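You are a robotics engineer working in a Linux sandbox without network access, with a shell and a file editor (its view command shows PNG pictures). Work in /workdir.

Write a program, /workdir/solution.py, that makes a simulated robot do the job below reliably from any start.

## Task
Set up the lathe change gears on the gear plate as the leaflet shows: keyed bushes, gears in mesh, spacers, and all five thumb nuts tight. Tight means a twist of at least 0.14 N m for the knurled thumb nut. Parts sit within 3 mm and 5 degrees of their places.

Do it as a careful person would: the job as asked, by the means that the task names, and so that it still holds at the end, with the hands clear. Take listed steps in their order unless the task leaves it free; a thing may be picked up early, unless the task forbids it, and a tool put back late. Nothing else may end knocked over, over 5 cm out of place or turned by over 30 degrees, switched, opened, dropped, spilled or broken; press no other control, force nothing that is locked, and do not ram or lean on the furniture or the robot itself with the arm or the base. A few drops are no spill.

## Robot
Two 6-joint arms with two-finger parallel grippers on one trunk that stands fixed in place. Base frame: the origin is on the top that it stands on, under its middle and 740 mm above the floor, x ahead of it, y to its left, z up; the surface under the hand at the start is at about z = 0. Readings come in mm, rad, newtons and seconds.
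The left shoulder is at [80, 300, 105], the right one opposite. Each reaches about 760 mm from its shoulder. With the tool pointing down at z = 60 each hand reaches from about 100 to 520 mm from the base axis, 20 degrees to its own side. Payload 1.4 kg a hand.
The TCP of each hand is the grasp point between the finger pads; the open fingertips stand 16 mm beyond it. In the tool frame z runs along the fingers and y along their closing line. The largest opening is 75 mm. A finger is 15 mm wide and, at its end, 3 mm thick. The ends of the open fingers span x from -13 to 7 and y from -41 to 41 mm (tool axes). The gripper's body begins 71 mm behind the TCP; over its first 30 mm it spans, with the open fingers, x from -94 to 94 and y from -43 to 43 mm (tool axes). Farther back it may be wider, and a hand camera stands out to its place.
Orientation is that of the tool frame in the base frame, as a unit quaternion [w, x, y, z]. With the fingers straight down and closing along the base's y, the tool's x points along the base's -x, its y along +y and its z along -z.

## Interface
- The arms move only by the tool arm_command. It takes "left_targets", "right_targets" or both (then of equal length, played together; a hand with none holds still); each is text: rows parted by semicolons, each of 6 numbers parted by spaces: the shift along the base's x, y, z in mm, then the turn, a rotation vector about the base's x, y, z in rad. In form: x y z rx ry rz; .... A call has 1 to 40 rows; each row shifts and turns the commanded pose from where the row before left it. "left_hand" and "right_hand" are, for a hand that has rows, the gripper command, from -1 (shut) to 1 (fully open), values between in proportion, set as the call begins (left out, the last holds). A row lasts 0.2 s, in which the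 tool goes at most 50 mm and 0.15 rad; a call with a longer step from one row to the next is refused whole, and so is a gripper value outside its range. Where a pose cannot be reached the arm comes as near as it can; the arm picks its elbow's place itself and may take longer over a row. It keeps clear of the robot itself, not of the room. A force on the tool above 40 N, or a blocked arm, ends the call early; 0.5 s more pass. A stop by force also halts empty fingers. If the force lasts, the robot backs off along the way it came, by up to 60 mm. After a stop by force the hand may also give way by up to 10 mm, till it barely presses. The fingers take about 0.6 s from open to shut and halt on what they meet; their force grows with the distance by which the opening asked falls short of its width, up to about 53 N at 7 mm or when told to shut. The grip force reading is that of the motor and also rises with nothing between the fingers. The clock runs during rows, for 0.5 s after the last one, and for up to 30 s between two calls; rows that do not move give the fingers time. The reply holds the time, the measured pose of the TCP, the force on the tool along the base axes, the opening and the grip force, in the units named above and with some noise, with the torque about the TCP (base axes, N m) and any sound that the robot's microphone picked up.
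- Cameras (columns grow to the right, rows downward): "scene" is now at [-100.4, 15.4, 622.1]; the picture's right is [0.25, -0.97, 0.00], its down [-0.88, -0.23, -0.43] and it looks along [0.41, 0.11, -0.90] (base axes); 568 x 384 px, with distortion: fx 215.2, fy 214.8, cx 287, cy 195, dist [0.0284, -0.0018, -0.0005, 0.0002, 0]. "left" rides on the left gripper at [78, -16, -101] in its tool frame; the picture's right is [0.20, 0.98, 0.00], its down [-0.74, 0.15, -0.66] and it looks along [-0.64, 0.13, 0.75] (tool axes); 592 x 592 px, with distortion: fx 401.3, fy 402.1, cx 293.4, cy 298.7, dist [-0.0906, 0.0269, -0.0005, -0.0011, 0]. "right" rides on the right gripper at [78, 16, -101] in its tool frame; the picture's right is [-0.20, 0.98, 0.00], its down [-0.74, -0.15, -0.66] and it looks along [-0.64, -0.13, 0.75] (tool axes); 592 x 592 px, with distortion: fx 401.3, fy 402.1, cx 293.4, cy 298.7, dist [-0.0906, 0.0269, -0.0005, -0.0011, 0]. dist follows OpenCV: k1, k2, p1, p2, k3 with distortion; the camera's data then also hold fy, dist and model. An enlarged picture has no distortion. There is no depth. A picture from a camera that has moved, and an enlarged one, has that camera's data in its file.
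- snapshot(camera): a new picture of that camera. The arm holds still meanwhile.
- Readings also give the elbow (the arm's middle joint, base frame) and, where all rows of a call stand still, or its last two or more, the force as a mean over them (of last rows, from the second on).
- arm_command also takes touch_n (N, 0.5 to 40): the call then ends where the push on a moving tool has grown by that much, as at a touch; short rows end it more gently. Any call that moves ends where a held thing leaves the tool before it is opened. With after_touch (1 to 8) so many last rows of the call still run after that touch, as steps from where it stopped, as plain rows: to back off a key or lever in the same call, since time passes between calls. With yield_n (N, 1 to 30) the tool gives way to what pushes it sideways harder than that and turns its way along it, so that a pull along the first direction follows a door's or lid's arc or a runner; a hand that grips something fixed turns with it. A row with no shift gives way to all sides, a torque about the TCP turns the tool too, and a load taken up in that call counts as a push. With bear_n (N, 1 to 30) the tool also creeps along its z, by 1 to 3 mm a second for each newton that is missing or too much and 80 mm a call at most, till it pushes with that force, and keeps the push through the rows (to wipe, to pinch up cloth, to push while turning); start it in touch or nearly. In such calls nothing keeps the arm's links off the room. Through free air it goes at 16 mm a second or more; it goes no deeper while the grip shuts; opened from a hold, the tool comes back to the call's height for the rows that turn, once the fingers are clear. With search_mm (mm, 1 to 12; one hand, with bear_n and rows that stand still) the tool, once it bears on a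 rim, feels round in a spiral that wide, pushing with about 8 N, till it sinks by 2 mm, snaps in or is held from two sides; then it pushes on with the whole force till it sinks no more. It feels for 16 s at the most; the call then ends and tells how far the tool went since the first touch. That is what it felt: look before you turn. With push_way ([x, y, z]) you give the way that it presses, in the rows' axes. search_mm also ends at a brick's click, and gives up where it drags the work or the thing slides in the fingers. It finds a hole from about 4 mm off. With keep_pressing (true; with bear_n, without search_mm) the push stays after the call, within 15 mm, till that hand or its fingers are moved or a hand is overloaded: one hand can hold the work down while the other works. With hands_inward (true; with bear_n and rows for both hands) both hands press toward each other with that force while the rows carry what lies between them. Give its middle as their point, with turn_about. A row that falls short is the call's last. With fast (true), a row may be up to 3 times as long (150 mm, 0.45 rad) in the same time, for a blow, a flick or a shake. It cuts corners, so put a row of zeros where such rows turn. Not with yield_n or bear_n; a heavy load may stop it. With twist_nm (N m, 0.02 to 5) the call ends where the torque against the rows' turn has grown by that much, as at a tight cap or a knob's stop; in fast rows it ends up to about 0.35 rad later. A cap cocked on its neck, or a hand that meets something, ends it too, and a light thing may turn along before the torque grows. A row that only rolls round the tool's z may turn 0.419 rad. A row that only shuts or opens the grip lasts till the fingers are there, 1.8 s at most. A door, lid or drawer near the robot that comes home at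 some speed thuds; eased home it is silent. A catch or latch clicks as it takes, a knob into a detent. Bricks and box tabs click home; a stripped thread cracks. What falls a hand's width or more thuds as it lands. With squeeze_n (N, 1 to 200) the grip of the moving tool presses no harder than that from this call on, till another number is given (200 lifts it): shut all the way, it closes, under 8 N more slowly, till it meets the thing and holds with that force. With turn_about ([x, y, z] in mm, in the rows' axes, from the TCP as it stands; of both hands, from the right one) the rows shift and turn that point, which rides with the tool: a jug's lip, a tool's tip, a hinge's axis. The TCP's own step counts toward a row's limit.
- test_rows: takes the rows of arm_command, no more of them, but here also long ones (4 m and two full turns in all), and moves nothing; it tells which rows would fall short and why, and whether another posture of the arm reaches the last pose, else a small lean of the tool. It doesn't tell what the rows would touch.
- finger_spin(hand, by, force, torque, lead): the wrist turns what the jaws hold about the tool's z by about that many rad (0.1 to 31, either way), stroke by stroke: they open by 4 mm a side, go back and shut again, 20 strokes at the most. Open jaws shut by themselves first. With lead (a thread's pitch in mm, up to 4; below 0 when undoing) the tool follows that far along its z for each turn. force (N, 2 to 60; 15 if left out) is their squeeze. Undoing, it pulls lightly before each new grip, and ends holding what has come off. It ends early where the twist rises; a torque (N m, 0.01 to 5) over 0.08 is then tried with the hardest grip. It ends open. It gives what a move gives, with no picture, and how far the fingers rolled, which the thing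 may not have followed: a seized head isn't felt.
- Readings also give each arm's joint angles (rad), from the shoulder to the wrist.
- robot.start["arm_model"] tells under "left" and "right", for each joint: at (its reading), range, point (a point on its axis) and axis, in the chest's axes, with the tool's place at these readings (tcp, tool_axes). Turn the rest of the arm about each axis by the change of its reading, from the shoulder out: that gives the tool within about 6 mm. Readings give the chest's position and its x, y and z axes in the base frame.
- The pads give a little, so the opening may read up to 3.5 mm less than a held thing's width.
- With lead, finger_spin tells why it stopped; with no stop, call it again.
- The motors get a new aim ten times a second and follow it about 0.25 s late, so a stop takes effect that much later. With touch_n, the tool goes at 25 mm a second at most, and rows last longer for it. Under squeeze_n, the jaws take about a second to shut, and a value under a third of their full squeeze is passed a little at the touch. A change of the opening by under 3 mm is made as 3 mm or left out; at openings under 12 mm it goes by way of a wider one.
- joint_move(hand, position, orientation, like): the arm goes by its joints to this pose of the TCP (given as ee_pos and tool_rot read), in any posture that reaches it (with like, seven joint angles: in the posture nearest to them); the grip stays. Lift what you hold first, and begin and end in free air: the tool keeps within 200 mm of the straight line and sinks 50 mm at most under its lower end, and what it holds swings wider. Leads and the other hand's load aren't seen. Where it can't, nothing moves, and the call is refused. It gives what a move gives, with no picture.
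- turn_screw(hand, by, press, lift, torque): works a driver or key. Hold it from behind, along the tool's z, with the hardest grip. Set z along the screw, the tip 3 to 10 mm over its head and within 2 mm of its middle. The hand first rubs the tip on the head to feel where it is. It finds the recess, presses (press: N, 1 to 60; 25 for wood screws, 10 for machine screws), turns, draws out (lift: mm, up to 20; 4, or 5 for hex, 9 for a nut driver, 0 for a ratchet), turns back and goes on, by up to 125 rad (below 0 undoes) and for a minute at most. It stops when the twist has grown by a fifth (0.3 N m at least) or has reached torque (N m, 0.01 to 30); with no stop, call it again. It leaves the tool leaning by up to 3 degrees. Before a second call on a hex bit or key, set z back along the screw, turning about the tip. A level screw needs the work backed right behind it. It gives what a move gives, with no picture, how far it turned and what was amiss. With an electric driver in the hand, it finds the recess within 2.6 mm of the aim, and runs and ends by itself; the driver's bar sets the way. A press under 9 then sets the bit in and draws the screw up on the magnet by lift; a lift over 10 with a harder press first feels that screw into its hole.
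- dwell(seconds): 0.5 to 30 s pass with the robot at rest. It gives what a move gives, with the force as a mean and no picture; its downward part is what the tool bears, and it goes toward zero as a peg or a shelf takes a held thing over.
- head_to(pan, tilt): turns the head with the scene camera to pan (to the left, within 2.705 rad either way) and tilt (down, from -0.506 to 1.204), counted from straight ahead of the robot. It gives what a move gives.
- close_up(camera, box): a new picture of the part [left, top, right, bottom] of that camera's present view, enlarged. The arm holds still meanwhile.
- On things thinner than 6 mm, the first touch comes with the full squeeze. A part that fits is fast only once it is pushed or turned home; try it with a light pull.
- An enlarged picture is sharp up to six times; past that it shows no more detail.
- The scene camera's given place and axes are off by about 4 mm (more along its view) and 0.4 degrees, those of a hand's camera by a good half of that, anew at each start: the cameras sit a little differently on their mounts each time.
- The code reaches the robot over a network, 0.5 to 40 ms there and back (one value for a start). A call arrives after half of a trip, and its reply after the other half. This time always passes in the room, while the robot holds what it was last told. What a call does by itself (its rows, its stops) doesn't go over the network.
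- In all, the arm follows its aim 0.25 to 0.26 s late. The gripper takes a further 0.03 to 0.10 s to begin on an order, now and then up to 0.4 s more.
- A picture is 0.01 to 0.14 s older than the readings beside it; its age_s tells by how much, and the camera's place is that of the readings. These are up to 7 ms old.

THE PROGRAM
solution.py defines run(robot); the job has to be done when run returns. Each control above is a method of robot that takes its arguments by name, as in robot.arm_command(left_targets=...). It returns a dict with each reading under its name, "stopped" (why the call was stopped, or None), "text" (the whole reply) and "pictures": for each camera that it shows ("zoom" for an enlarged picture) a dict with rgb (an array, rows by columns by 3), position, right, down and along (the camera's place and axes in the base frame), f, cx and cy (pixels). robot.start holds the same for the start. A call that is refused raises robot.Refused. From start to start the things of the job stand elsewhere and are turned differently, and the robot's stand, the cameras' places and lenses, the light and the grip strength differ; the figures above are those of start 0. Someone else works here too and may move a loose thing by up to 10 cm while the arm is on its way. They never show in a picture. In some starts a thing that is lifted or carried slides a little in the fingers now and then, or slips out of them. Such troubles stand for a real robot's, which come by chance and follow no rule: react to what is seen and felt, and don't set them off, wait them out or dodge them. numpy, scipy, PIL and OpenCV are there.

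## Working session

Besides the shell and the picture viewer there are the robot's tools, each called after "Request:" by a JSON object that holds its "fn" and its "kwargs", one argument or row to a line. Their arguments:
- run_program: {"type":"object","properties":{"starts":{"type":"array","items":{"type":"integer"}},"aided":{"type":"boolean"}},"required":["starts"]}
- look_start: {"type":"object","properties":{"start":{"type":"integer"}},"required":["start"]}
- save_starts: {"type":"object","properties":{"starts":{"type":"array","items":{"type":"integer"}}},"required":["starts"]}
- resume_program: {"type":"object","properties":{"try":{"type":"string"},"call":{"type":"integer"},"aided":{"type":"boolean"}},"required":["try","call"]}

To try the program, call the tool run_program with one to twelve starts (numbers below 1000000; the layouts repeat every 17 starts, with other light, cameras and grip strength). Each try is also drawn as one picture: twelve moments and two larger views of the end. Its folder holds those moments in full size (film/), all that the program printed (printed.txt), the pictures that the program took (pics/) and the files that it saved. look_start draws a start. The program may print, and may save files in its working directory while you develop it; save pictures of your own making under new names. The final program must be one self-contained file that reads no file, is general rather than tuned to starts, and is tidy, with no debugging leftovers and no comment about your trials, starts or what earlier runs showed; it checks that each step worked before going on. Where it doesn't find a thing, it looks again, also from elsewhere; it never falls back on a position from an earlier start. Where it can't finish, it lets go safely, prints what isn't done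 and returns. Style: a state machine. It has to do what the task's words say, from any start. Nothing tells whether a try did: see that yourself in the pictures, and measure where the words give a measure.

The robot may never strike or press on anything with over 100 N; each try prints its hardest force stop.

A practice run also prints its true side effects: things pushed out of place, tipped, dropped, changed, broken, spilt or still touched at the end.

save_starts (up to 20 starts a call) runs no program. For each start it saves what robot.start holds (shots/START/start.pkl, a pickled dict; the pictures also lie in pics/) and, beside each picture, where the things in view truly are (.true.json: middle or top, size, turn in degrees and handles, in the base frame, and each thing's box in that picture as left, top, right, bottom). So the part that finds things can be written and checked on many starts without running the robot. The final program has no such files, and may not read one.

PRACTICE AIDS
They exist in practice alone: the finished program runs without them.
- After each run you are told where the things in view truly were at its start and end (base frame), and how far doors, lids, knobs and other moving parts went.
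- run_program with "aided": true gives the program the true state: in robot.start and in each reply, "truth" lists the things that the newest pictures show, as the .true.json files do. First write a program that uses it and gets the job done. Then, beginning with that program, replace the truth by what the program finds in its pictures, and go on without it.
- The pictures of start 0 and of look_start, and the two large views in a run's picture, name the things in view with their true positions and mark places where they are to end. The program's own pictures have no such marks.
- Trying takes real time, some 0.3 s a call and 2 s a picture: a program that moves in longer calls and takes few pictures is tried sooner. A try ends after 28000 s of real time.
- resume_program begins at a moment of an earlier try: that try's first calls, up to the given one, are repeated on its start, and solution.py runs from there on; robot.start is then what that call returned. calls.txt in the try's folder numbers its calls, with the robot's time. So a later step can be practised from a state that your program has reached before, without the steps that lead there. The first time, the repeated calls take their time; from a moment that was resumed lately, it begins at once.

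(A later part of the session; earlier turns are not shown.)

```bash
cd /workdir; cat src/i_hand.py
```

```text
from h_head import *
# ---------------------------------------------------------------- what a hand can do

NEAR_MERIT = 1.0
HOVER = 45.0
FINGER_PLAY = 14.0
PRESS_OPENING = 56.0
TILTS = np.array([0, 0.15, -0.15, 0.3, -0.3, 0.45, -0.45, 0.6, -0.6, 0.72, -0.75, 0.82])
PAD = np.array([-1.0, 0.0, FINGERTIP - 5.5])
ALL_ROUND = np.arange(0, 360, 7.5) * DEG


def drawn_back(tools, height):
    """The poses from which a hand comes down to these."""
    return poses(tools[..., :3, :3], tools[..., :3, 3] + height * (UP - tools[..., :3, 2] * (0.7, 0.7, 0)))


def grasps_of(kind):
    """The tool's poses, in a part's own frame, in which the fingers hold it well."""
    headings = ALL_ROUND
    if kind in GEARS.values():
        gaps = (np.arange(kind.teeth) + 0.5) * 2 * np.pi / kind.teeth
        headings = np.r_[gaps + np.pi / 2, gaps - np.pi / 2][:kind.teeth * (1 + kind.teeth % 2)]
    headings, tilts = grid(headings, TILTS).T
    lowest = (FINGER_BACK[:3, 0] * np.sin(tilts[:, None]) + FINGER_BACK[:3, 2] * np.cos(tilts[:, None])).max(1)
    heights = kind.tips + lowest - PAD[0] * np.sin(tilts) - PAD[2] * np.cos(tilts)
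    return hand_poses(heights[:, None] * UP, headings, tilts, PAD)


def fallen_grasps(part, play):
    """The ways to grip a part that doesn't stand, by its rim or its faces: (tool's poses in its frame, width)."""
    kind, tilts = part.kind, np.arange(-np.pi, np.pi, 0.07)
    on_head = lean_of(part.pose) > 2.4
    height, width = kind.height - kind.tips - 6 if on_head else kind.tips + 6, kind.width
    if kind is BUSH:
        height, width = (2, 2 * kind.radius) if on_head else (18, kind.width)
    by_rim = hand_poses(height * UP, *grid(ALL_ROUND[::2] + heading_of(part.pose[2]), tilts).T, PAD)
    by_faces = pose(turn((np.pi / 2, 0, 0)), kind.middle) @ hand_poses(0 * UP, *grid([0, np.pi], tilts).T, PAD)
    floor = kind.outline(part.pose)[:, 2].min()
    for grasps, span in ((by_rim, width), (by_faces, kind.height)):
        tools = part.pose @ grasps
        fingers = np.vstack([finger_points(FINGER_BALLS[:12], side, span + gap) for side, gap in grid([-1, 1], [2, play])])
        good = (tilt_of(tools) < 0.83) & (abs(tools[:, 2, 1]) < 0.4)
        good &= (carried(tools, fingers) @ (0, 0, 1, -1)).min(1) > floor + 1.5
        if kind is BUSH:
            x, y, z, radii = np.moveaxis(carried(grasps, fingers), -1, 0)
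            good &= (outside(np.hypot(x, y) - kind.radius, z - FLANGE, -z) > radii - 0.5).all(1)
        if good.any():
            yield grasps[good], span


def pinches_of(part):
    """The ways to grip a part in a tight spot, however it lies: (tool's poses in its frame, width)."""
    kind = part.kind
    rings = [(kind.width / 2, z) for z in np.linspace(0, kind.height, 10)] + [(kind.radius, 0), (kind.radius, FLANGE)]
    skin = np.vstack([at_height(ring(radius, 36), z) for radius, z in rings])
    headings, tilts, sides, depths = grid(np.arange(36) * 10 * DEG + heading_of(part.pose[:2, 2]),
                                          [0, 0.3, -0.3, 0.6, -0.6, 0.8], [-1, 2.5, -5, 6.5, -10], [10, 13, 17]).T
    tools = hand_poses(part.middle, headings, tilts, np.c_[sides, 0 * sides, depths])
    tools = tools[(carried(tools, FINGER_BALLS[:12]) @ (0, 0, 1, -1)).min(1) > apply(part.pose, skin)[:, 2].min() + 1]
    grasps = inverse(part.pose) @ tools
    x, y, z = np.moveaxis(carried(np.float32(inverse(grasps)), np.float32(at_height(skin, 0)))[..., :3], -1, 0)
    inset = np.min([FINGER_BACK[0, 0] - x, FINGERTIP - z, 0.75 * (x - FINGER_BACK[1, 0]) + 0.66 * (FINGERTIP - z)], 0)
    spans = 2 * np.where(inset > -1, abs(y), 0).max(1)
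    firm = np.minimum(*(np.where(inset > 2, side * y, 0).max(1) for side in (-1, 1))) > np.maximum(spans / 2 - 1, 4)
    spans = 2 * np.ceil(spans / 2 - 0.2)
    for span in np.unique(spans[firm]):
        yield grasps[firm & (spans == span)], float(span)


def landings(grasps):
    """For each way of holding a part: the tool's best tilt to set it down, and a mark for the outcome.

    With a mark under 1 the part comes to stand, about 2 it lies on its side, about 4 on its head, and above that anyhow.
    """
    tilts = np.arange(-0.65, 0.76, 0.05)
    leans = np.arccos(np.clip(grasps[:, 2, :3] @ hand_poses(0 * UP, 0, tilts)[:, 2, :3].T, -1, 1))
    marks = np.min([np.where(abs(leans - rest) < slack, mark + abs(leans - rest), np.inf)
                    for mark, rest, slack in ((0, 0, 0.55), (2, 1.6, 0.25), (4, np.pi, 0.3))], 0)
    marks = np.minimum(marks, 5 + abs(tilts))
    return tilts[marks.argmin(1)], marks.min(1)


def presses_of(kind):
    """The tool's poses, in a part's own frame, in which one fingertip of the open hand lies on its bore."""
    headings, sides, leans = grid(ALL_ROUND, [-1, 1], np.r_[0.3, 0.5, np.arange(0.7, 1.26, 0.05)]).T
    rotations = Rotation.from_euler("ZYX", np.c_[headings, np.pi + 0 * leans, sides * leans]).as_matrix()
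    tips = np.c_[-1.5 + 0 * sides, sides * (PRESS_OPENING / 2 + 1.5), FINGERTIP - 2 + 0 * sides]
    return poses(rotations, kind.height * UP - np.einsum("nij,nj->ni", rotations, tips))


class Hand(Arm):
    """An arm that sees and handles the parts."""

    def __init__(self, robot, side, bench):
        super().__init__(robot, side, bench)
        self.plate = None         # where this hand last saw the plate
        self.span = 0.0           # the width of what it last closed on
        self.tried = []           # its poses in attempts to grip that came to nothing
        self.calibrated = False

    # ---- choosing poses

    def effort(self, tools, opening, skip=None, least=1.0):
        """How awkward it is to work at each pose; infinite out of reach, or with less than the least room."""
        above = drawn_back(tools, HOVER)
        leeway = np.minimum(self.leeway(tools), self.leeway(above))
        efforts, able = np.full(len(tools), np.inf), leeway > 0.05
        if able.any():
            spare = np.minimum(self.room(tools[able], opening, skip), self.room(above[able], opening, skip)) - least
            far = norm(tools[able, :2, 3] - self.linkage.base, axis=1) / 450
            sums = 0.3 / (leeway[able] + 0.1) + 6 / (abs(spare) + 2.5) + 2 * tilt_of(tools[able]) + far ** 2
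            efforts[able] = np.where(spare > 0, sums, np.inf)
        return efforts

    def misgivings(self, tools):
        """How much speaks against each pose because one like it has failed."""
        weights = (8, 8, 8, 0.003)
        sums = sum(4 * np.exp(-((tools - tool) ** 2 @ weights).sum(-1)) for tool in self.tried)
        return np.where(sums > 6, np.inf, sums)

    def viewpoints(self, point, distance, room):
        """Poses with this much room from which a point shows, `distance` beyond the TCP or else nearer."""
        for share, tilts in ((1, [0, 0.25, 0.5]), (0.8, [-0.25, 0, 0.25, 0.5]), (0.6, np.arange(-3, 6) / 8)):
            tools = hand_poses(point, *grid(ALL_ROUND, tilts).T, (15, 0, 0) + share * distance * np.array([-0.5, 0, 1]))
            tools = tools[self.leeway(tools) > 0.15 * share]
            tools = tools[self.room(tools, FULL_OPENING) > room] if len(tools) else tools
            if len(tools) > 2:
                break
        return tools

    def park(self, ahead=False):
        """Swings the arm out to its own side and back, or else to where it stood at first."""
        goal = self.postures([np.sign(self.linkage.base[1]) * 2.2], [280], [130], [0], [0])[0]
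        goal = raised(self.home, 15) if ahead else goal
        if norm(offset(goal, self.tool)[:3]) > 40:
            self.travel(goal)

    # ---- seeing

    def in_hand(self):
        return [(self.held.kind.shape, self.tool @ self.hold)] if self.held else []

    def stacks_near(self, part):
        return self.bench.blockers(self.bench.plate) if self.bench.from_plate(part.middle * (1, 1, 0)) < 0 else []

    def see_plate(self, reach=9, close=()):
        plate = self.bench.plate
        blockers = [(shape, inverse(plate) @ place) for shape, place in self.bench.blockers(plate) + self.in_hand()]
        views = [self.look(), *close]
        fit = refit_plate(views, inverse(self.camera) @ plate, reach, blockers)
        note('  plate %.2f' % fit.share, fit.count, deg(step_of(inverse(plate) @ self.camera @ fit.pose)))  #D
        if fit.share < 0.5 or fit.count < 80:
            raise Setback(f"the {self.side} hand doesn't see the plate")
        self.learn(fit, plate)
        self.plate = self.camera @ fit.pose

    def look_at(self, kind, place, reach):
        return self.look(apply(place, kind.middle), max(kind.radius, 0.8 * kind.height) + reach + 4)

    def see_part(self, kind, guess, reach, lean=0.02, blockers=(), trust=0.0, view=None, key=-np.inf):
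        """The pose of a part that is thought to be at `guess`, or None if it doesn't show there."""
        view = view or self.look_at(kind, guess, reach)
        blockers = [(shape, inverse(guess) @ place) for shape, place in blockers]
        fit = locate(view, kind, inverse(self.camera) @ guess, reach, lean, blockers, trust)
        note('  see', kind.name, 'sh %.2f lk %.2f key %.2f' % (fit.share, fit.likeness, fit.key), fit.count, deg(offset(self.camera @ fit.pose, guess)))  #D
        return self.camera @ fit.pose if fit.merit > NEAR_MERIT and fit.key > key else None

    def see_fallen(self, kind, point, skip=None):
        """The pose of a part that lies in any way near a point, or None if there is none."""
        best = None
        for reach in (24, 6, 3):
            fit = locate_fallen(self.look(point, kind.radius + reach + 12), self.camera, kind, point, reach)
            note('  fallen?', kind.name, point, '%.2f+%.2f' % (fit.share, fit.likeness), fit.count, apply(self.camera @ fit.pose, kind.middle), round(lean_of(self.camera @ fit.pose) / DEG))  #D
            if fit.merit < kind.sure_merit - 0.45 or fit.count < 2.5 * kind.width:
                break
            best = fit if best is None or fit.merit > best.merit else best
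            point = apply(self.camera @ best.pose, kind.middle)
            if reach < 24 and abs(best.merit - kind.sure_merit) > 0.15:
                break
        if best and best.merit > kind.sure_merit and self.bench.could_lie(Part(kind, self.camera @ best.pose), skip):
            return self.camera @ best.pose
        return None

    def see_loose(self, part):
        """The pose of a loose part, or None if it isn't there. The first look at it adds to the calibration."""
        place = self.see_fallen(part.kind, part.middle, part) if part.upset else None
        if place is None:
            place = self.see_part(part.kind, part.pose, 20, blockers=self.stacks_near(part), trust=0.3)
        if place is None or self.stacks_near(part) and not self.bench.could_lie(Part(part.kind, place), part):
            return None if part.upset else self.see_fallen(part.kind, part.middle, part)
        seen = Fit(inverse(self.camera) @ place, 1e6 * np.eye(6), 1, 0)
        if np.isfinite(part.merit) and not part.upset:
            self.learn(seen, upright(*part.pose[:3, 3], yaw_of(place)), (3, 3, 1, DEG, DEG, 1))
        part.merit, part.upset, part.surmised = np.inf, False, False
        return self.camera @ seen.pose

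    def see_held(self):
        """Measures anew how the held part lies in the fingers. Gives the picture."""
        kind, guess = self.held.kind, self.tool @ self.hold
        view = self.look_at(kind, guess, 5)
        for reach, lean in ((3, 0.05), (9, 0.2)):
            place = self.see_part(kind, guess, reach, lean, [(PLATE, self.bench.plate)], 1.5, view)
            if place is not None:
                self.hold = inverse(self.tool) @ place
                return view
        raise Setback(f"the {kind.name} doesn't show in the fingers")

    def see_placed(self, part, reach=3, lean=0.01, key=-np.inf):
        """The pose, in the plate's frame, of a part that was put on a stud, or None if it isn't there."""
        blockers = self.bench.blockers(self.plate, part) + self.in_hand() + [(PLATE, self.plate)]
        place = self.see_part(part.kind, self.plate @ part.pose, reach, lean, blockers, 0.6, key=key)
        return None if place is None else inverse(self.plate) @ place

    def hover_over(self, spot):
        """Goes to where the camera has a spot of the table in view. Tells whether there is such a place."""
        tools = sorted(self.viewpoints(spot, 170, 25), key=lambda tool: 3 * tool[2, 2] - self.leeway(tool))
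        arrived = any(self.try_travel(tool) for tool in tools[:12:4])
        if arrived:
            self.grip(FULL_OPENING)
        return arrived

    def comb(self, kind, spots):
        """Looks closely for a fallen part at those spots that are in view. Gives the others, or none if it is found."""
        wide, back = self.look(), inverse(self.camera)
        patches = wide.project(apply(back, spots)[:, None] + at_height(grid(*[np.arange(-24, 25)] * 2), 0))
        in_view = wide.shows(patches).all(1) & (norm(spots - spots[0], axis=1) < 130)
        in_view[0] = True
        for part in self.bench.loose + self.bench.placed():
            if part.kind is kind:
                wide.cover(kind.outline(back @ part.pose), 12)
        edges = wide.sample(patches[in_view], np.max(wide.edge_maps(1), 0)) > 0.6
        note(' comb', spots[0], edges.sum((1, 2)))  #D
        for spot in spots[in_view][edges.sum((1, 2)) > 25]:
            place = self.see_fallen(kind, spot)
            if place is not None:
                self.bench.lay(Part(kind, place, upset=True), place)
                return spots[:0]
        return spots[~in_view]

    def calibrate(self):
        """Learns how the camera sits and how the readings are off, by looking at the plate from three sides."""
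        for roll in (0, 1.5, -1.5):
            tools = self.viewpoints(raised(self.bench.plate, PLATE_TOP)[:3, 3], 125, 40)
            if not len(tools):
                raise Setback(f"the {self.side} hand can't get a look at the plate")
            self.travel(tools[np.argmin(abs(self.linkage.angles(tools)[:, 5] - roll) + 3 * tools[:, 2, 2])])
            self.settle(self.tool, within=10)
            if not self.calibrated:
                self.calibrated = self.find_mount()
            self.see_plate(50 if roll == 0 else 30)
        self.calibrated = True
        note('errors', self.errors[:9] / DEG, self.errors[9:])  #D

    # ---- handling

    @property
    def holding(self):
        return self.opening > 6 and self.read("grasp_force") > 10

    def close_on(self, kind, span, slack=5.0):
        """Shuts the fingers on a part, which may turn out narrower than `span` by up to `slack`."""
        self.grip(0)
        self.span = self.opening + 1.5
        note('gripped', self.opening, self.read('grasp_force'))  #D
        if not (self.holding and -slack < self.opening - span < 3):
            raise Setback(f"the fingers missed the {kind.name}")

    def take(self, part, grasp, span, pinch):
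        """Grips a part from right above it and lifts it. `grasp` is the tool's pose in the part's frame."""
        kind = part.kind
        depth = part.post[3] - apply(part.pose @ grasp, FINGER_BACK[:3])[:, 2].min()
        self.settle(drawn_back(part.pose @ grasp, depth + 7), within=1.5)
        place = self.see_part(kind, part.pose, 5, blockers=self.stacks_near(part), trust=1.5)
        if place is None:
            return False
        self.bench.lay(part, place)
        self.glide(drawn_back(part.pose @ grasp, depth + 3), 3)
        self.glide(part.pose @ grasp, 3)
        if norm(offset(self.tool, part.pose @ grasp)[:3]) > 1.3:
            with suppress(Setback):
                self.settle(part.pose @ grasp, within=0.8)
        if norm(offset(self.tool, part.pose @ grasp)[:3]) > 4:
            raise Setback(f"the fingers don't get down round the {kind.name}")
        note('at grasp', deg(offset(self.tool, part.pose @ grasp)))  #D
        part.upset = True
        self.close_on(kind, span, span if pinch else 5)
        self.bench.loose.remove(part)
        self.held, self.hold, part.upset = part, inverse(grasp), pinch
        self.move(drawn_back(part.pose @ grasp, HOVER), 8)
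        if not self.holding:
            raise Setback(f"the {kind.name} slipped out")
        return True

    def drag(self, part, press, way):
        """Slides a part over the table under one fingertip. `press` is the tool's pose in the part's frame."""
        start = part.pose @ press
        end = shifted(start, way)
        self.settle(raised(start, 12), within=1.5)
        self.glide(raised(start, -7), 2)
        note('pressed', deg(offset(self.tool, start)), self.read('wrist_force')); self.look()  #D
        self.move(raised(start, -12), 3)
        self.move(raised(end, -12), 3)
        note('dragged', deg(offset(self.tool, end)), self.read('wrist_force')); self.look()  #D
        self.glide(raised(end, HOVER), 4)
        part.pose = shifted(part.pose, way)

    def let_go(self):
        """Opens the fingers round the part, which rests on something, and draws them back."""
        self.glide(self.tool)
        self.grip(self.span + 9)
        self.held = None
        self.glide(drawn_back(self.tool, 24), 4)
        self.move(drawn_back(self.tool, HOVER - 20))

    def back_off(self):
        """Lifts the hand clear of the work, with its part only if that comes along freely."""
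        start = self.tool
        if not (self.held and self.holding):
            self.held = None
            self.grip(self.opening + 10 * (self.read("grasp_force") > 10))
        elif start[2, 3] < STUD_TOP + 30 and self.leeway(raised(start, 14)) > 0:
            stop = self.play(self.line(raised(start, 14), 2))
            if stop or self.tool[2, 3] < start[2, 3] + 6 or not self.holding:
                self.let_go()
        rise = np.clip(STUD_TOP + 45 - self.tool[2, 3], 0, 60)
        tools = [drawn_back(self.tool, share * rise) for share in (1, 0.7, 0.4)]
        tools += [shifted(self.tool, way) for way in at_height(ring(8, 6), rise)]
        self.glide(next((tool for tool in tools if self.leeway(tool) > 0 and self.admits([tool])), self.tool), 3)

    def put_down(self, place):
        """Sets the held part on the table. If it leans but little, it tips upright as the fingers open."""
        part = self.held
        self.travel(drawn_back(place @ inverse(self.hold), HOVER))
        self.settle(raised(place, 10) @ inverse(self.hold), within=2)
        for depth in (6, 10, 14):
            self.glide(raised(place, -depth) @ inverse(self.hold), 2)
            note('down', depth, (self.tool @ self.hold)[2, 3] - place[2, 3])  #D
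            if (self.tool @ self.hold)[2, 3] > place[2, 3] + 2.5 - depth:
                break
        part.pose, part.upset = part.kind.resting(place), part.upset or lean_of(place) > 0.15
        self.bench.loose.append(part)
        self.let_go()
```

```bash
cd /workdir; cat src/e_find.py; grep -n FINGERS_DOWN src/*.py; grep -n -A14 "def mark_scores" src/*.py
```

```text
from d_parts import *
# ---------------------------------------------------------------- finding things

ON_TABLE = [20, 20, 0.1, 1e-4, 1e-4, 0.2]


def straddles(outline, spacing, width):
    """Pairs of points just inside and just outside an outline."""
    pairs = []
    for start, end in zip(outline, np.roll(outline, -1, 0)):
        out = width * unit((end - start)[::-1] * (1, -1))
        points = np.linspace(start, end, int(3.5 + norm(end - start) / spacing))[1:-1]
        pairs += [(point - out, point + out) for point in points]
    return np.array(pairs)


def likely_places(view, pairs, places, yaws, count=4):
    """The poses on the table at which the first point of each pair is darker than the second."""
    grey, back = view.tone.mean(-1), inverse(view.pose)
    centres = apply(back, at_height(places, 0)).astype(np.float32)[:, None, None]
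    scores = np.zeros((len(yaws), len(places)))
    for row, yaw in zip(scores, yaws):
        tones = view.sample(view.project(centres + pairs @ (back[:3, :3] @ turn_z(yaw)).T), grey)
        row[:] = np.clip((tones[..., 1, 0] - tones[..., 0, 0]) / 25, -1, 1).mean(1)
    found = []
    for _ in range(count):
        yaw, place = np.unravel_index(scores.argmax(), scores.shape)
        found.append(upright(*places[place], 0, yaws[yaw]))
        scores[:, norm(places - places[place], axis=1) < 40] = -1
    return found


def fit_on_table(view, shape, guesses):
    fits = [fit_pose([view], [(shape, np.eye(4))], inverse(view.pose) @ guess, ON_TABLE, [12, 9, 7, 5, 3, 2, 1.5])
            for guess in guesses]
    return max(fits, key=lambda fit: (fit.share - 0.3) * fit.count)


def find_plate(view):
    pairs = np.insert(straddles(SQUARE[:4] * PLATE_HALF, 40, 11), 2, 8, axis=2)
    places = grid(np.arange(-100, 700, 12), np.arange(-700, 700, 12))
    guesses = likely_places(view, pairs, places[norm(places, axis=1) < 700], np.arange(0, 180, 6) * DEG)
    return fit_on_table(view, PLATE, [guess @ upright(0, 0, 0, yaw) for guess in guesses for yaw in (0, np.pi)])


def find_leaflet(view, plate):
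    pairs = on_leaflet(np.vstack([straddles(outline, 60, 9) for outline in LEAFLET_PRINT]))
    places = apply(plate, grid(np.arange(-400, 400, 10), np.arange(60, 500, 10), [0]))[:, :2]
    yaws = yaw_of(plate) + np.arange(-45, 46, 5) * DEG
    return fit_on_table(view, LEAFLET, likely_places(view, pairs, places, yaws))


def refit_plate(views, guess, reach, blockers=()):
    """Fits the plate to within `reach` mm of its guessed pose (camera frame); the first view holds all of it."""
    group = [(PLATE, np.eye(4))]
    sight = unit(guess[:3, 3])
    twists = np.arange(-(reach // 10), reach // 10 + 1) * 1.5 * DEG
    _, frame = max((seek(views[0], group, pose(turn(sight * twist)) @ guess, reach, 1.5, blockers)
                    for twist in twists), key=lambda found: found[0])
    return fit_pose(views, group, frame, [reach] * 3 + [reach / 300] * 3,
                    [6, 4] * (reach > 10) + [3, 2, 1.5, 1, 0.7, 0.5], blockers)


def round_things(view, camera, low, high):
    """Where an enlarged picture shows rings as the parts have them, within a rectangle of the table.

    Each row holds a score and the point where the line of sight meets the height of a gear's face.
    """
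    rays = at_height(((SQUARE[:4] + 1) / 2 * view.size - view.centre) / view.focal, 1) @ camera[:3, :3].T
    corners = camera[:2, 3] + rays[:, :2] * (camera[2, 3] - GEAR_HEIGHT) / np.maximum(-rays[:, 2:], 0.01)
    low, high = np.maximum(low, corners.min(0)), np.minimum(high, corners.max(0))
    if (high - low).min() < 20:
        return np.zeros((0, 4))
    lens = np.array([[view.focal[0], 0, view.centre[0]], [0, view.focal[1], view.centre[1]], [0, 0, 1]])
    warp = lens @ (inverse(camera) @ upright(*low, GEAR_HEIGHT))[:3, [0, 1, 3]]
    size, flags = tuple(int(value) for value in high - low), cv2.WARP_INVERSE_MAP | cv2.INTER_LINEAR
    tone = cv2.warpPerspective(view.tone, warp, size, flags=flags, borderMode=cv2.BORDER_REPLICATE)
    doubled = ((cv2.Sobel(tone, -1, 1, 0) + 1j * cv2.Sobel(tone, -1, 0, 1)) ** 2).sum(-1)
    doubled *= cv2.warpPerspective(view.clear, warp, size, flags=flags) / (abs(doubled) + 24.0 ** 2)

    def circle(radius):
        half = int(radius + 2)
        y, x = np.mgrid[-half:half + 1, -half:half + 1]
        kernel = np.maximum(1 - abs(np.hypot(x, y) - radius), 0) * np.exp(2j * np.arctan2(y, x))
        return sum(cv2.filter2D(np.float32(piece(doubled)), -1, piece(kernel) / abs(kernel).sum())
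                   for piece in (np.real, np.imag))

    others = np.max([circle(5.4), circle(13.9)] + [0.25 - circle(teeth) for teeth in (20, 22, 24.5, 27.5)], 0)
    scores = np.maximum(circle(8.05) + others, circle(11.8) + circle(4.4)) / 2
    rows, columns = np.nonzero((scores == ndimage.maximum_filter(scores, 21)) & (scores > 0.47))
    return np.c_[scores[rows, columns], at_height(low + np.c_[columns, rows], GEAR_HEIGHT)]


def locate(view, kind, guess, reach, lean=0.02, blockers=(), trust=0.0, rise=9.0):
    """Fits a part near its guessed pose (camera frame); the blockers' poses are counted from that one.

    `reach`, `rise` and `lean` say how far off the guess may be, `trust` how sure that of its key is.
    """
    group = [(kind.shape, np.eye(4))]
    reaches = np.array([0.7, 0.5, 0.3]) * max(1.0, 2.5 * guess[2, 3] / view.focal[0])

    def blocking(frame):
        return [(shape, pose(turn_z(-yaw_of(inverse(guess) @ frame))) @ place) for shape, place in blockers]

    def steps(limit, spacing):
        return spacing * np.arange(-round(limit / spacing), round(limit / spacing) + 1)

    def best_starts(phases, pitches):
        found = []
        for phase, pitch, farther in grid(phases, pitches, steps(min(reach, rise), 0.025 * guess[2, 3])):
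            start = shifted(guess @ pose(turn_z(phase)), np.r_[farther * unit(guess[:3, 3]), pitch, 0, 0])
            found.append((*seek(view, group, start, reach, 0.3, blocking(start)), phase))
        return sorted(found, key=lambda entry: -entry[0])[:4]

    def refined(start, spin):
        fit = fit_pose([view], group, start, [9, 9, rise, lean, lean, spin], reaches, blocking(start),
                       prior=pose(guess @ pose(turn_z(yaw_of(inverse(guess) @ start))), start[:3, 3]))
        fit.likeness = seek(view, group, fit.pose, 0.1, 0.3, blocking(start))[0]
        return fit

    phase = best_starts(np.arange(-3, 3) * np.pi / 3 / kind.teeth, [0])[0][2] if kind.teeth else 0
    fit = max((refined(start, 0.1 if kind.teeth else 1e-4) for _, start, _ in best_starts([phase], steps(1.5 * lean, 0.04))),
              key=lambda fit: fit.merit)
    if kind.keyed:
        yaws = wrap(np.linspace(0, 2 * np.pi, kind.teeth or 120, endpoint=False))
        scores = mark_scores(view, kind.shape, fit.pose, yaws, blocking(fit.pose))
        best = np.argmax(np.maximum(scores, 0.3) - trust * np.minimum(abs(yaws) / 0.25, 1))
        fit = refined(fit.pose @ pose(turn_z(yaws[best])), 0.1 if kind.teeth or scores[best] > 0.3 else 1e-4)
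        fit.key = scores[best]
    return fit


def attitudes(kind):
    """The ways in which a fallen part may lie."""
    leans = [(0, 1), (0.2, 6), (0.4, 12), (0.65, 18), (1.0, 24), (kind.side_lean - 0.02, 36)]
    if not kind.reversible:
        leans += [(1.35, 24) if kind is BUSH else (2.1, 20), (2.75, 8), (np.pi, 1)]
    phases = np.arange(3) * 2 * np.pi / 3 / kind.teeth if kind in GEARS.values() else [0]
    return [turn(lean * np.r_[way, 0]) @ turn_z(phase)
            for lean, count in leans for way in ring(1, count) for phase in phases]


def locate_fallen(view, camera, kind, point, reach):
    """Fits a part that lies in any way, with its middle within `reach` of the line of sight through a point."""
    group, back = [(kind.shape, np.eye(4))], inverse(camera)
    starts = sorted((seek(view, group, back @ pose(rotation, point - rotation @ kind.middle), reach, evenly=True)
                     for rotation in attitudes(kind)), key=lambda found: -found[0])
    fits = [fit_pose([view], group, start, [20] * 3 + [0.15, 0.15, 0.1 if kind.teeth else 1e-4], [1.4, 1, 0.6, 0.4])
            for _, start in starts[:30]]
    for fit in fits:
        fit.likeness = seek(view, group, fit.pose, 0.1, 0.3, evenly=True)[0]
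    fits = [locate(view, kind, fit.pose, 1.5, 0.05) for fit in sorted(fits, key=lambda fit: -fit.merit)[:3]]
    for fit in fits:
        fit.likeness = seek(view, group, fit.pose, 0.1, 0.3, evenly=True)[0]
    return max(fits, key=lambda fit: fit.merit)


def onto_height(camera, point, z):
    """Where the line of sight through a point meets a height."""
    eye = camera[:3, 3]
    return eye + (point - eye) * (z - eye[2]) / (point[2] - eye[2])


def identify(view, camera, point):
    """The kind of part that best suits the line of sight through a point near the table, and its fit."""
    rough = []
    for kind in KINDS:
        guess = inverse(camera) @ upright(*onto_height(camera, point, kind.height)[:2])
        phases = np.arange(4) * np.pi / 2 / kind.teeth if kind in GEARS.values() else [0]
        tries = [seek(view, [(kind.shape, np.eye(4))], guess @ pose(turn_z(phase)), 5) for phase in phases]
        rough.append((*max(tries, key=lambda found: found[0]), kind))
    rough.sort(key=lambda found: -found[0])
    likely = rough[:1] + [found for found in rough[1:5] if found[0] > 0.22]
    return max(((kind, locate(view, kind, frame, 1.5, 0.01, rise=1.5)) for _, frame, kind in likely),
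               key=lambda found: found[1].merit)
src/a_geom.py:22:FINGERS_DOWN = np.diag([-1.0, 1.0, -1.0])
src/c_vision.py:211:def mark_scores(view, shape, frame, yaws, blockers=()):
src/c_vision.py-212-    """How well the key or keyway suits the picture with the part turned by each yaw."""
src/c_vision.py-213-    scores = []
src/c_vision.py-214-    for yaw in yaws:
src/c_vision.py-215-        points, ways, marks = visible_edges([(shape, pose(turn_z(yaw)))], frame, blockers, marked=True)
src/c_vision.py-216-        pixels, normals = view.trace(apply(frame, points), ways @ frame[:3, :3].T)
src/c_vision.py-217-        ok = view.shows(pixels)
src/c_vision.py-218-        width = max(1.2, 0.25 * view.focal[0] / frame[2, 3])
src/c_vision.py-219-        scores.append((view.contrast(pixels[ok], normals[ok], width) - 0.12).sum() / np.sqrt(ok.sum() + 8))
src/c_vision.py-220-    return np.array(scores)
src/c_vision.py-221-
src/c_vision.py-222-
src/c_vision.py-223-def take_in(values, doubt, miss, fit, vague=(0.6,) * 3 + (0.15 * DEG,) * 3):
src/c_vision.py-224-    """Better values, and their covariance, after a sighting: they should bring the step `miss(values)` to nought."""
src/c_vision.py-225-    noise = np.linalg.inv(fit.weight + 1e-6 * np.eye(6)) * 9 + np.diag(np.square(vague))
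```

```bash
cd /workdir; cat src/g_arm.py
```

```text
from f_bench import *
# ---------------------------------------------------------------- the arms

FINGERTIP = 15.6
FULL_OPENING = 75.0
TRAVEL_ROOM = 16.0
OUT_OF_REACH = "out of reach"
STICKING = np.array([-5, 14, -13, 8, 8, -8]) * 1e-3
FINGER_BACK = np.array([(4.63, 0.12, 15.62), (-5.54, 0.04, 15.55), (-18, 0.03, 1.6), (-45.11, 1.81, -28.79)])
FINGER_FRONT = np.array([(4.63, 0.12, 15.62), (5.28, 2.68, 15.93), (5.58, 7.47, -11.89), (5.95, 18.56, -39.17)])
FINGER_ROOT = np.array([(6, 1, -12), (6, 26, -56), (6, 26, -72), (6, 1, -72), (-70, 1, -58), (-70, 26, -72)])
FINGER_BALLS = np.array([(x, y, z, radius) for z, y, radius, xs in [
    (14, 1.5, 1.6, (3.2, -0.5, -4.2)), (9, 2.2, 2.8, (2.5, -3, -8.5)), (2, 3, 3.2, (2.5, -6, -14)),
    (-7, 4, 4.5, (1.2, -10, -21)), (-19, 6, 7, (-1, -15, -30)), (-34, 9, 10, (-4, -23, -43)),
    (-56, 13, 17, (-9, -43, -78))] for x in xs])
HAND_BALLS = np.array([(-10, 26, -76, 19), (-10, -26, -76, 19), (-76, 26, -76, 19), (-76, -26, -76, 19),
                       (-48, 0, -105, 38), (-44, 0, -150, 34)], float)
CAMERA_BALLS = np.array([(83, 17, -106, 24), (50, 13, -110, 9), (15, 8, -114, 9)], float)


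class Setback(Exception):
    """A step did not work out."""


def finger_points(points, side, opening):
    points = np.array(points)
    points[:, 1] = side * (points[:, 1] + opening / 2)
    return points


def fingers_shape(opening):
    """The outlines of both fingers as the hand's camera sees them, in the tool's frame."""
    shape = Shape((1, 1), 1)
    for side, outline in itertools.product((-1, 1), (FINGER_BACK, FINGER_FRONT)):
        shape.wire(finger_points(outline, side, opening), 1)
    return shape.finish()


class Linkage:
    """An arm: a swivel, three parallel bends (shoulder, elbow, wrist), a side bend and a roll.

    The methods take one pose or set of angles, or an array of them.
    """

    def __init__(self, model, chest):
        used = norm(model["axis"], axis=1) > 0.5
        swivel, shoulder, elbow, wrist, side, roll = np.array(model["point"])[used] + chest
        axes = unit(np.array(model["axis"])[used])
        tool = pose(nearest_rotation(np.transpose(model["tool_axes"])), np.add(model["tcp"], chest))
        crossing = roll + axes[5] * (axes[5] @ (side - roll))
        self.base = swivel[:2]
        self.crossing = apply(inverse(tool), crossing)
        self.shoulder = np.array([norm(shoulder[:2] - self.base), shoulder[2]])
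        self.lengths = norm([elbow - shoulder, wrist - elbow, crossing - wrist], axis=1)
        signs = np.sign([axes[0, 2], 1, 1, 1, axes[4] @ np.cross(crossing - wrist, axes[3]),
                         axes[5] @ tool[:3, 2]])
        travel = np.array(model["range"])[used].T - np.array(model["at"])[used]
        self.low, self.high = np.sort(self.angles(tool) + signs * travel, 0)
        self.low[2] = max(self.low[2], 0.15)

    def angles(self, tool):
        crossing = tool[..., :3, :3] @ self.crossing + tool[..., :3, 3]
        swivel = heading_of(crossing[..., :2] - self.base)
        outward = np.stack([np.cos(swivel), np.sin(swivel), 0 * swivel], -1)
        x_axis, z_axis = tool[..., :3, 0], tool[..., :3, 2]
        pitch = np.arctan2((z_axis * outward).sum(-1), z_axis[..., 2]) % (2 * np.pi)
        side = np.arcsin(np.clip((z_axis * np.cross(UP, outward)).sum(-1), -1, 1))
        unrolled = outward * np.cos(pitch)[..., None] - UP * np.sin(pitch)[..., None]
        roll = np.arctan2((np.cross(unrolled, x_axis) * z_axis).sum(-1), (unrolled * x_axis).sum(-1))
        upper, lower, last = self.lengths
        out = norm(crossing[..., :2] - self.base, axis=-1) - last * np.sin(pitch) - self.shoulder[0]
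        up = crossing[..., 2] - last * np.cos(pitch) - self.shoulder[1]
        elbow = np.arccos(np.clip((out ** 2 + up ** 2 - upper ** 2 - lower ** 2) / (2 * upper * lower), -1, 1))
        lift = np.arctan2(out, up) - np.arctan2(lower * np.sin(elbow), upper + lower * np.cos(elbow))
        return np.stack([swivel, lift, elbow, pitch - lift - elbow, side, roll], -1)

    def skeleton(self, angles):
        """The places of the shoulder, the elbow, the wrist, the last two axes' crossing and their motor."""
        slants = np.cumsum(angles[..., [1, 2, 3, 3]] * (1, 1, 1, 0) - (0, 0, 0, np.pi / 2), -1)
        links = np.r_[self.lengths, 55][:, None] * np.stack([np.sin(slants), np.cos(slants)], -1)
        out, up = np.moveaxis(self.shoulder + np.cumsum(np.insert(links, 0, 0, axis=-2), -2), -1, 0)
        swivel = angles[..., :1]
        return np.stack([self.base[0] + out * np.cos(swivel), self.base[1] + out * np.sin(swivel), up], -1)

    def tool(self, angles):
        bends = np.stack([angles[..., 0], angles[..., 1:4].sum(-1), -angles[..., 4]], -1)
        rotation = (Rotation.from_euler("ZYX", bends) * Rotation.from_rotvec(angles[..., 5:] * UP)).as_matrix()
        return poses(rotation, self.skeleton(angles)[..., 3, :] - rotation @ self.crossing)

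    def balls(self, angles):
        """Balls (x, y, z, radius) that cover the links."""
        mix = np.array([(0.35, 0.65, 0, 0, 0), (0, 1, 0, 0, 0), (0, 0.75, 0.25, 0, 0), (0, 0.5, 0.5, 0, 0),
                        (0, 0.25, 0.75, 0, 0), (0, 0, 1, 0, 0), (0, 0, 0.3, 0.7, 0), (0, 0, 0, 0, 1)])
        centres = mix @ self.skeleton(angles)
        radii = np.array([45, 62, 62, 50, 45, 48, 42, 45.0])[:, None]
        return np.concatenate([centres, np.broadcast_to(radii, centres[..., :1].shape)], -1)

    def leeway(self, angles):
        """How far the nearest joint is from its end. A nearly straight elbow has little reach left to give."""
        return np.minimum((angles - self.low) * (1, 1, 0.35, 1, 1, 1), self.high - angles).min(-1)


class Arm:
    """Moves a hand by its true pose, which it learns to tell from the readings as it sees the plate."""

    def __init__(self, robot, side, bench):
        self.robot, self.side, self.bench = robot, side, bench
        self.linkage = Linkage(robot.start["arm_model"][side], robot.start["chest position"])
        self.hear(robot.start)
        self.aim = self.home = self.reading
        self.wide = View(robot.start["pictures"][side])
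        self.mount = inverse(self.reading) @ self.wide.pose
        self.held = self.hold = None
        # Unknown: the joints' zeros, the sag of three of them, the base's place and the hand's seat.
        self.errors = np.zeros(18)
        self.doubt = np.diag(np.r_[np.array([1.5, 1, 1.5, 3, 3, 3]) * DEG, [0.7 * DEG] * 3,
                                   5, 5, 1.5, [0.15 * DEG] * 2, [1.0] * 3, 0.15 * DEG] ** 2)

    # ---- readings

    def read(self, name):
        return self.reply[f"{self.side}_{name}"]

    def hear(self, reply):
        self.reply = reply
        self.reading = pose(Rotation.from_quat(np.roll(self.read("tool_rot"), -1)).as_matrix(), self.read("ee_pos"))

    @property
    def opening(self):
        return self.read("grip_width")

    @property
    def tool(self):
        return self.true_pose(self.reading, self.errors)

    @property
    def camera(self):
        return self.tool @ self.mount

    def angle_errors(self, angles, errors):
        out = norm(self.linkage.skeleton(angles)[..., :2] - self.linkage.base, axis=-1)
        levers = (out[..., [3, 3, 3]] - out[..., :3]) * (1, 1, 3) - (280, 190, 0)
        return errors[:6] + (errors[6:9] * levers / 200) @ np.eye(6)[1:4]

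    def true_pose(self, reading, errors):
        angles = self.linkage.angles(reading)
        tool = self.linkage.tool(angles + self.angle_errors(angles, errors))
        return nudge(np.r_[errors[9:14], 0]) @ tool @ nudge(np.r_[errors[14:], 0, 0])

    def angles_for(self, tools):
        """The joints' angles, as they would read, for true poses."""
        base, seat = nudge(np.r_[self.errors[9:14], 0]), nudge(np.r_[self.errors[14:], 0, 0])
        angles = true = self.linkage.angles(inverse(base) @ tools @ inverse(seat))
        for _ in range(3):
            angles = true - self.angle_errors(angles, self.errors)
        return angles

    def reading_for(self, tools):
        return self.linkage.tool(self.angles_for(tools))

    def learn(self, fit, place, *vague):
        """Takes in that a thing which stands at `place` was seen as in `fit`."""
        def miss(errors):
            return step_of(inverse(place) @ self.true_pose(self.reading, errors) @ self.mount @ fit.pose)

        self.errors, self.doubt = take_in(self.errors, self.doubt, miss, fit, *vague)

    # ---- room

    def balls(self, tools=None, opening=None, loaded=False):
        """Balls that cover the arm and the hand at these poses, and the held part if `loaded`."""
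        tools = self.tool if tools is None else tools
        opening = self.opening if opening is None else opening
        hand = [finger_points(FINGER_BALLS, side, opening) for side in (-1, 1)]
        hand += [HAND_BALLS, CAMERA_BALLS * (1, np.sign(self.mount[1, 3]), 1, 1)]
        if loaded and self.held:
            rims = np.vstack([ring(self.held.kind.radius - 3, 12), ring(self.held.kind.radius / 3, 4)])
            hand.append(carried(self.hold, at_height(at_height(rims, 3), 3)))
        return np.concatenate([carried(tools, np.vstack(hand)), self.linkage.balls(self.linkage.angles(tools))], -2)

    def room(self, tools, opening=None, skip=None, loaded=False, others=()):
        """The free distance round the arm at these poses. Only the fingertips may come near the table."""
        balls = self.balls(tools, opening, loaded)
        heights = np.where(loaded | (balls[..., 3] > 12), balls[..., 2] - balls[..., 3], np.inf)
        return np.minimum(self.bench.room(balls, skip, others), heights.min(-1))

    def leeway(self, tools):
        return self.linkage.leeway(self.angles_for(tools))

    def postures(self, swivels, radii, heights, tilts, rolls):
        """Tool poses for all combinations of these values, counted from the arm's base."""
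        swivel, radius, height, tilt, roll = grid(swivels, radii, heights, tilts, rolls).T
        places = np.c_[self.linkage.base + radius[:, None] * np.c_[np.cos(swivel), np.sin(swivel)], height]
        return hand_poses(places, swivel + roll, tilt)

    def route(self, goal):
        """True poses along a way of the joints to the goal that keeps clear of everything, or None."""
        ends = np.array([self.true_pose(self.aim, self.errors), goal])
        first, last = self.linkage.angles(ends)
        margin = TRAVEL_ROOM if self.errors.any() else 2.5 * TRAVEL_ROOM
        others = [arm.balls() + (0, 0, 0, 15) for arm in self.bench.arms if arm is not self]
        end_balls, end_rooms = self.balls(ends), self.room(ends, loaded=True, others=others)

        def free(tools):
            away = norm(self.balls(tools)[:, None] - end_balls, axis=-1).mean(-1)
            needed = np.minimum((end_rooms - 2 + 0.15 * away).min(-1), margin)
            return self.room(tools, loaded=True, others=others) >= needed

        def between(start, end):
            count = int(abs(end - start) @ (500, 500, 350, 250, 200, 130) / 10) + 2
            return self.linkage.tool(np.linspace(start, end, count))

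        def passable(start, end):
            return free(between(start, end)).all()

        def short_cut(chain):
            reached = next(k for k in range(len(chain) - 1, 0, -1) if passable(chain[0], chain[k]))
            leg = between(chain[0], chain[reached])
            return leg if reached == len(chain) - 1 else np.vstack([leg, short_cut(chain[reached:])])

        if passable(first, last):
            return between(first, last)
        swivels = np.linspace(first[0], last[0], int(abs(last[0] - first[0]) / 0.3) + 2)
        asides = [(*aside, height) for aside in ((0, 0), *ring(70, 6)) for height in (15, 45, 80)]
        stops = np.vstack([[shifted(end, aside) for end in ends for aside in asides],
                           self.postures(swivels, [160, 200, 250, 320, 400, 500, 600], [115, 160, 220, 320],
                                         [0, 0.4, 0.9], [-1.4, 0, 1.4])])
        stops = stops[self.leeway(stops) > 0.06]
        nodes = np.vstack([first, last, self.linkage.angles(stops[free(stops)])])
        weighted = nodes * (1.5, 1.5, 1, 0.7, 0.7, 0.5)
        costs = cdist(weighted, weighted) ** 1.5 + 0.02
        for _ in range(1000):
            lengths, parents = dijkstra(costs, indices=1, return_predecessors=True)
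            if np.isinf(lengths[0]):
                break
            chain = [0]
            while chain[-1] != 1 and passable(nodes[chain[-1]], nodes[parents[chain[-1]]]):
                chain.append(parents[chain[-1]])
            if chain[-1] == 1:
                return short_cut(nodes[chain])
            blocked = [chain[-1], parents[chain[-1]]]
            costs[blocked] *= 1.2
            costs[:, blocked] *= 1.2
            costs[blocked, blocked[::-1]] = 0
        return None

    # ---- motion

    def rows(self, readings):
        steps = [offset(after, before) for before, after in zip([self.aim, *readings], readings)]
        return {f"{self.side}_targets": ";".join(" ".join(f"{value:.5f}" for value in step) for step in steps)}

    def play(self, readings, **options):
        """Sends the hand through poses (as they would read), one a row. Gives the reason of a stop."""
        for first in range(0, len(readings), 40):
            batch = readings[first:first + 40]
            self.hear(self.robot.arm_command(**self.rows(batch), **options))
            self.aim = batch[-1]
            if self.reply["stopped"] or OUT_OF_REACH in self.reply["text"]:
                self.aim = self.reading
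                return self.reply["stopped"] or OUT_OF_REACH
        return None

    def follow(self, readings, or_else=None):
        """As `play`, but a stop is a setback. If a pose is out of reach, the hand may go straight to another."""
        stop = self.play(readings)
        if stop == OUT_OF_REACH and or_else is not None:
            stop = self.play(self.line(or_else, 3))
        if stop:
            raise Setback(f"the {self.side} arm did not get through: {stop}")

    def admits(self, tools):
        """Whether the robot would let the hand go through these poses."""
        readings = self.reading_for(np.array(tools[::-(len(tools) // 40 + 1)][::-1]))
        return "fall short" not in self.robot.test_rows(**self.rows(readings))["text"]

    def travel(self, goal):
        route = self.route(goal)
        if route is None:
            raise Setback(f"the {self.side} arm finds no free way")
        self.go_along(route)

    def try_travel(self, goal, *onward):
        """Travels only if the robot admits the whole way and the onward poses. Tells whether it did."""
        route = self.route(goal)
        possible = route is not None and self.admits([*route, *onward])
        if possible:
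            self.go_along(route)
        return possible

    def go_along(self, route):
        readings = self.reading_for(route)
        steps = np.array([offset(after, before) for before, after in zip(readings, readings[1:])])
        shares = np.maximum(norm(steps[:, :3], axis=1) / 42, norm(steps[:, 3:], axis=1) / 0.145)
        chosen, spent = [], 0.0
        for reading, share in zip(readings, shares):
            if spent + share > 1:
                chosen.append(reading)
                spent = 0.0
            spent += share
        self.follow(chosen + [readings[-1]] * 3)

    def line(self, tool, pace):
        """Readings along a straight way to a true pose, `pace` mm apart at most."""
        if self.leeway(tool) < min(0, self.linkage.leeway(self.linkage.angles(self.aim))):
            raise Setback(f"the {self.side} arm doesn't reach that far")
        way = offset(self.reading_for(tool), self.aim)
        count = int(max(norm(way[:3]) / pace, norm(way[3:]) / min(pace / 60, 0.1))) + 1
        return [shifted(self.aim, way * (row + 1) / count) for row in range(count)]

    def shaken(self, readings, strengths):
        """The poses with a to and fro of the joints laid over them, which undoes their sticking."""
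        shakes = np.outer(strengths * (-1.0) ** np.arange(len(readings)), STICKING)
        angles = self.linkage.angles(np.array(readings)) + shakes
        return list(self.linkage.tool(np.clip(angles, self.linkage.low + 0.003, self.linkage.high - 0.003)))

    def move(self, tool, pace=15.0):
        self.follow(self.line(tool, pace))

    def settle(self, tool, within=0.6):
        """Brings the hand to a pose in free air as exactly as it can be done."""
        pushed = np.zeros(6)
        for _ in range(4):
            way = self.line(tool, 12)
            self.follow(way[:-1] + self.shaken([way[-1]] * 11, np.r_[np.linspace(2, 0.5, 8), 0, 0, 0]), tool)
            miss = offset(self.reading, self.aim)
            note('   settle', deg(miss))  #D
            if pushed[:3] @ (miss[:3] - pushed[:3] / 2) > 0 and pushed[:3] @ self.read("wrist_force") > 30:
                self.aim = shifted(self.aim, -pushed)
                raise Setback(f"something is in the way of the {self.side} hand")
            pushed = miss * (1.0 if norm(miss[:3]) > 2 and pushed[:3] @ miss[:3] >= 0 else 0.55)
            self.aim = shifted(self.aim, pushed)
            if norm(miss[:2]) < within and abs(miss[2]) < 2 * within and norm(miss[3:]) < within * DEG:
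                break

    def glide(self, tool, pace=1.5):
        """Moves slowly and without sticking, so that the hand follows the line and gives way easily."""
        way = self.line(tool, pace)
        self.follow(self.shaken(way + [way[-1]] * 4, np.r_[np.full(len(way), 1.5), 1.2, 0.9, 0.6, 0]), tool)

    def grip(self, opening, force=200):
        share = 2 * min(opening, FULL_OPENING) / FULL_OPENING - 1
        self.play([self.aim], squeeze_n=force, **{f"{self.side}_hand": share})

    # ---- pictures

    def look(self, at=None, radius=0.0):
        """A picture with the fingers masked; enlarged round the point `at` if that is given."""
        if at is None:
            view = View(self.robot.snapshot(camera=self.side)["pictures"][self.side])
        else:
            box = self.wide.box_round(apply(inverse(self.camera), at), radius)
            view = View(self.robot.close_up(camera=self.side, box=box)["pictures"]["zoom"])
        margin = int(view.focal[0] / 80) + 1
        tip = np.vstack([FINGER_BACK[:3], FINGER_FRONT[:3]])
        rest = np.vstack([FINGER_BACK[2:], FINGER_FRONT[2:], FINGER_ROOT])
        for side, points in itertools.product((-1, 1), (tip, rest)):
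            view.cover(apply(inverse(self.mount), finger_points(points, side, self.opening)), margin)
        return view

    def find_mount(self):
        """Finds where the camera really sits from how it sees the fingers."""
        box = [int(value) for value in np.tile(self.wide.size, 2) * (0.24, 0.26, 0.76, 0.78)]
        views = [View(self.robot.snapshot(camera=self.side)["pictures"][self.side]),
                 View(self.robot.close_up(camera=self.side, box=box)["pictures"]["zoom"])]
        fit = fit_pose(views, [(fingers_shape(self.opening), np.eye(4))], inverse(self.mount),
                       [3] * 3 + [0.2 * DEG] * 3, [6, 5, 4, 3, 2, 1.5, 1, 0.6, 0.4])
        note('mount', self.side, fit.share, deg(offset(inverse(fit.pose), self.mount)))  #D
        if fit.share > 0.6:
            self.mount = inverse(fit.pose)
        return fit.share > 0.6
```

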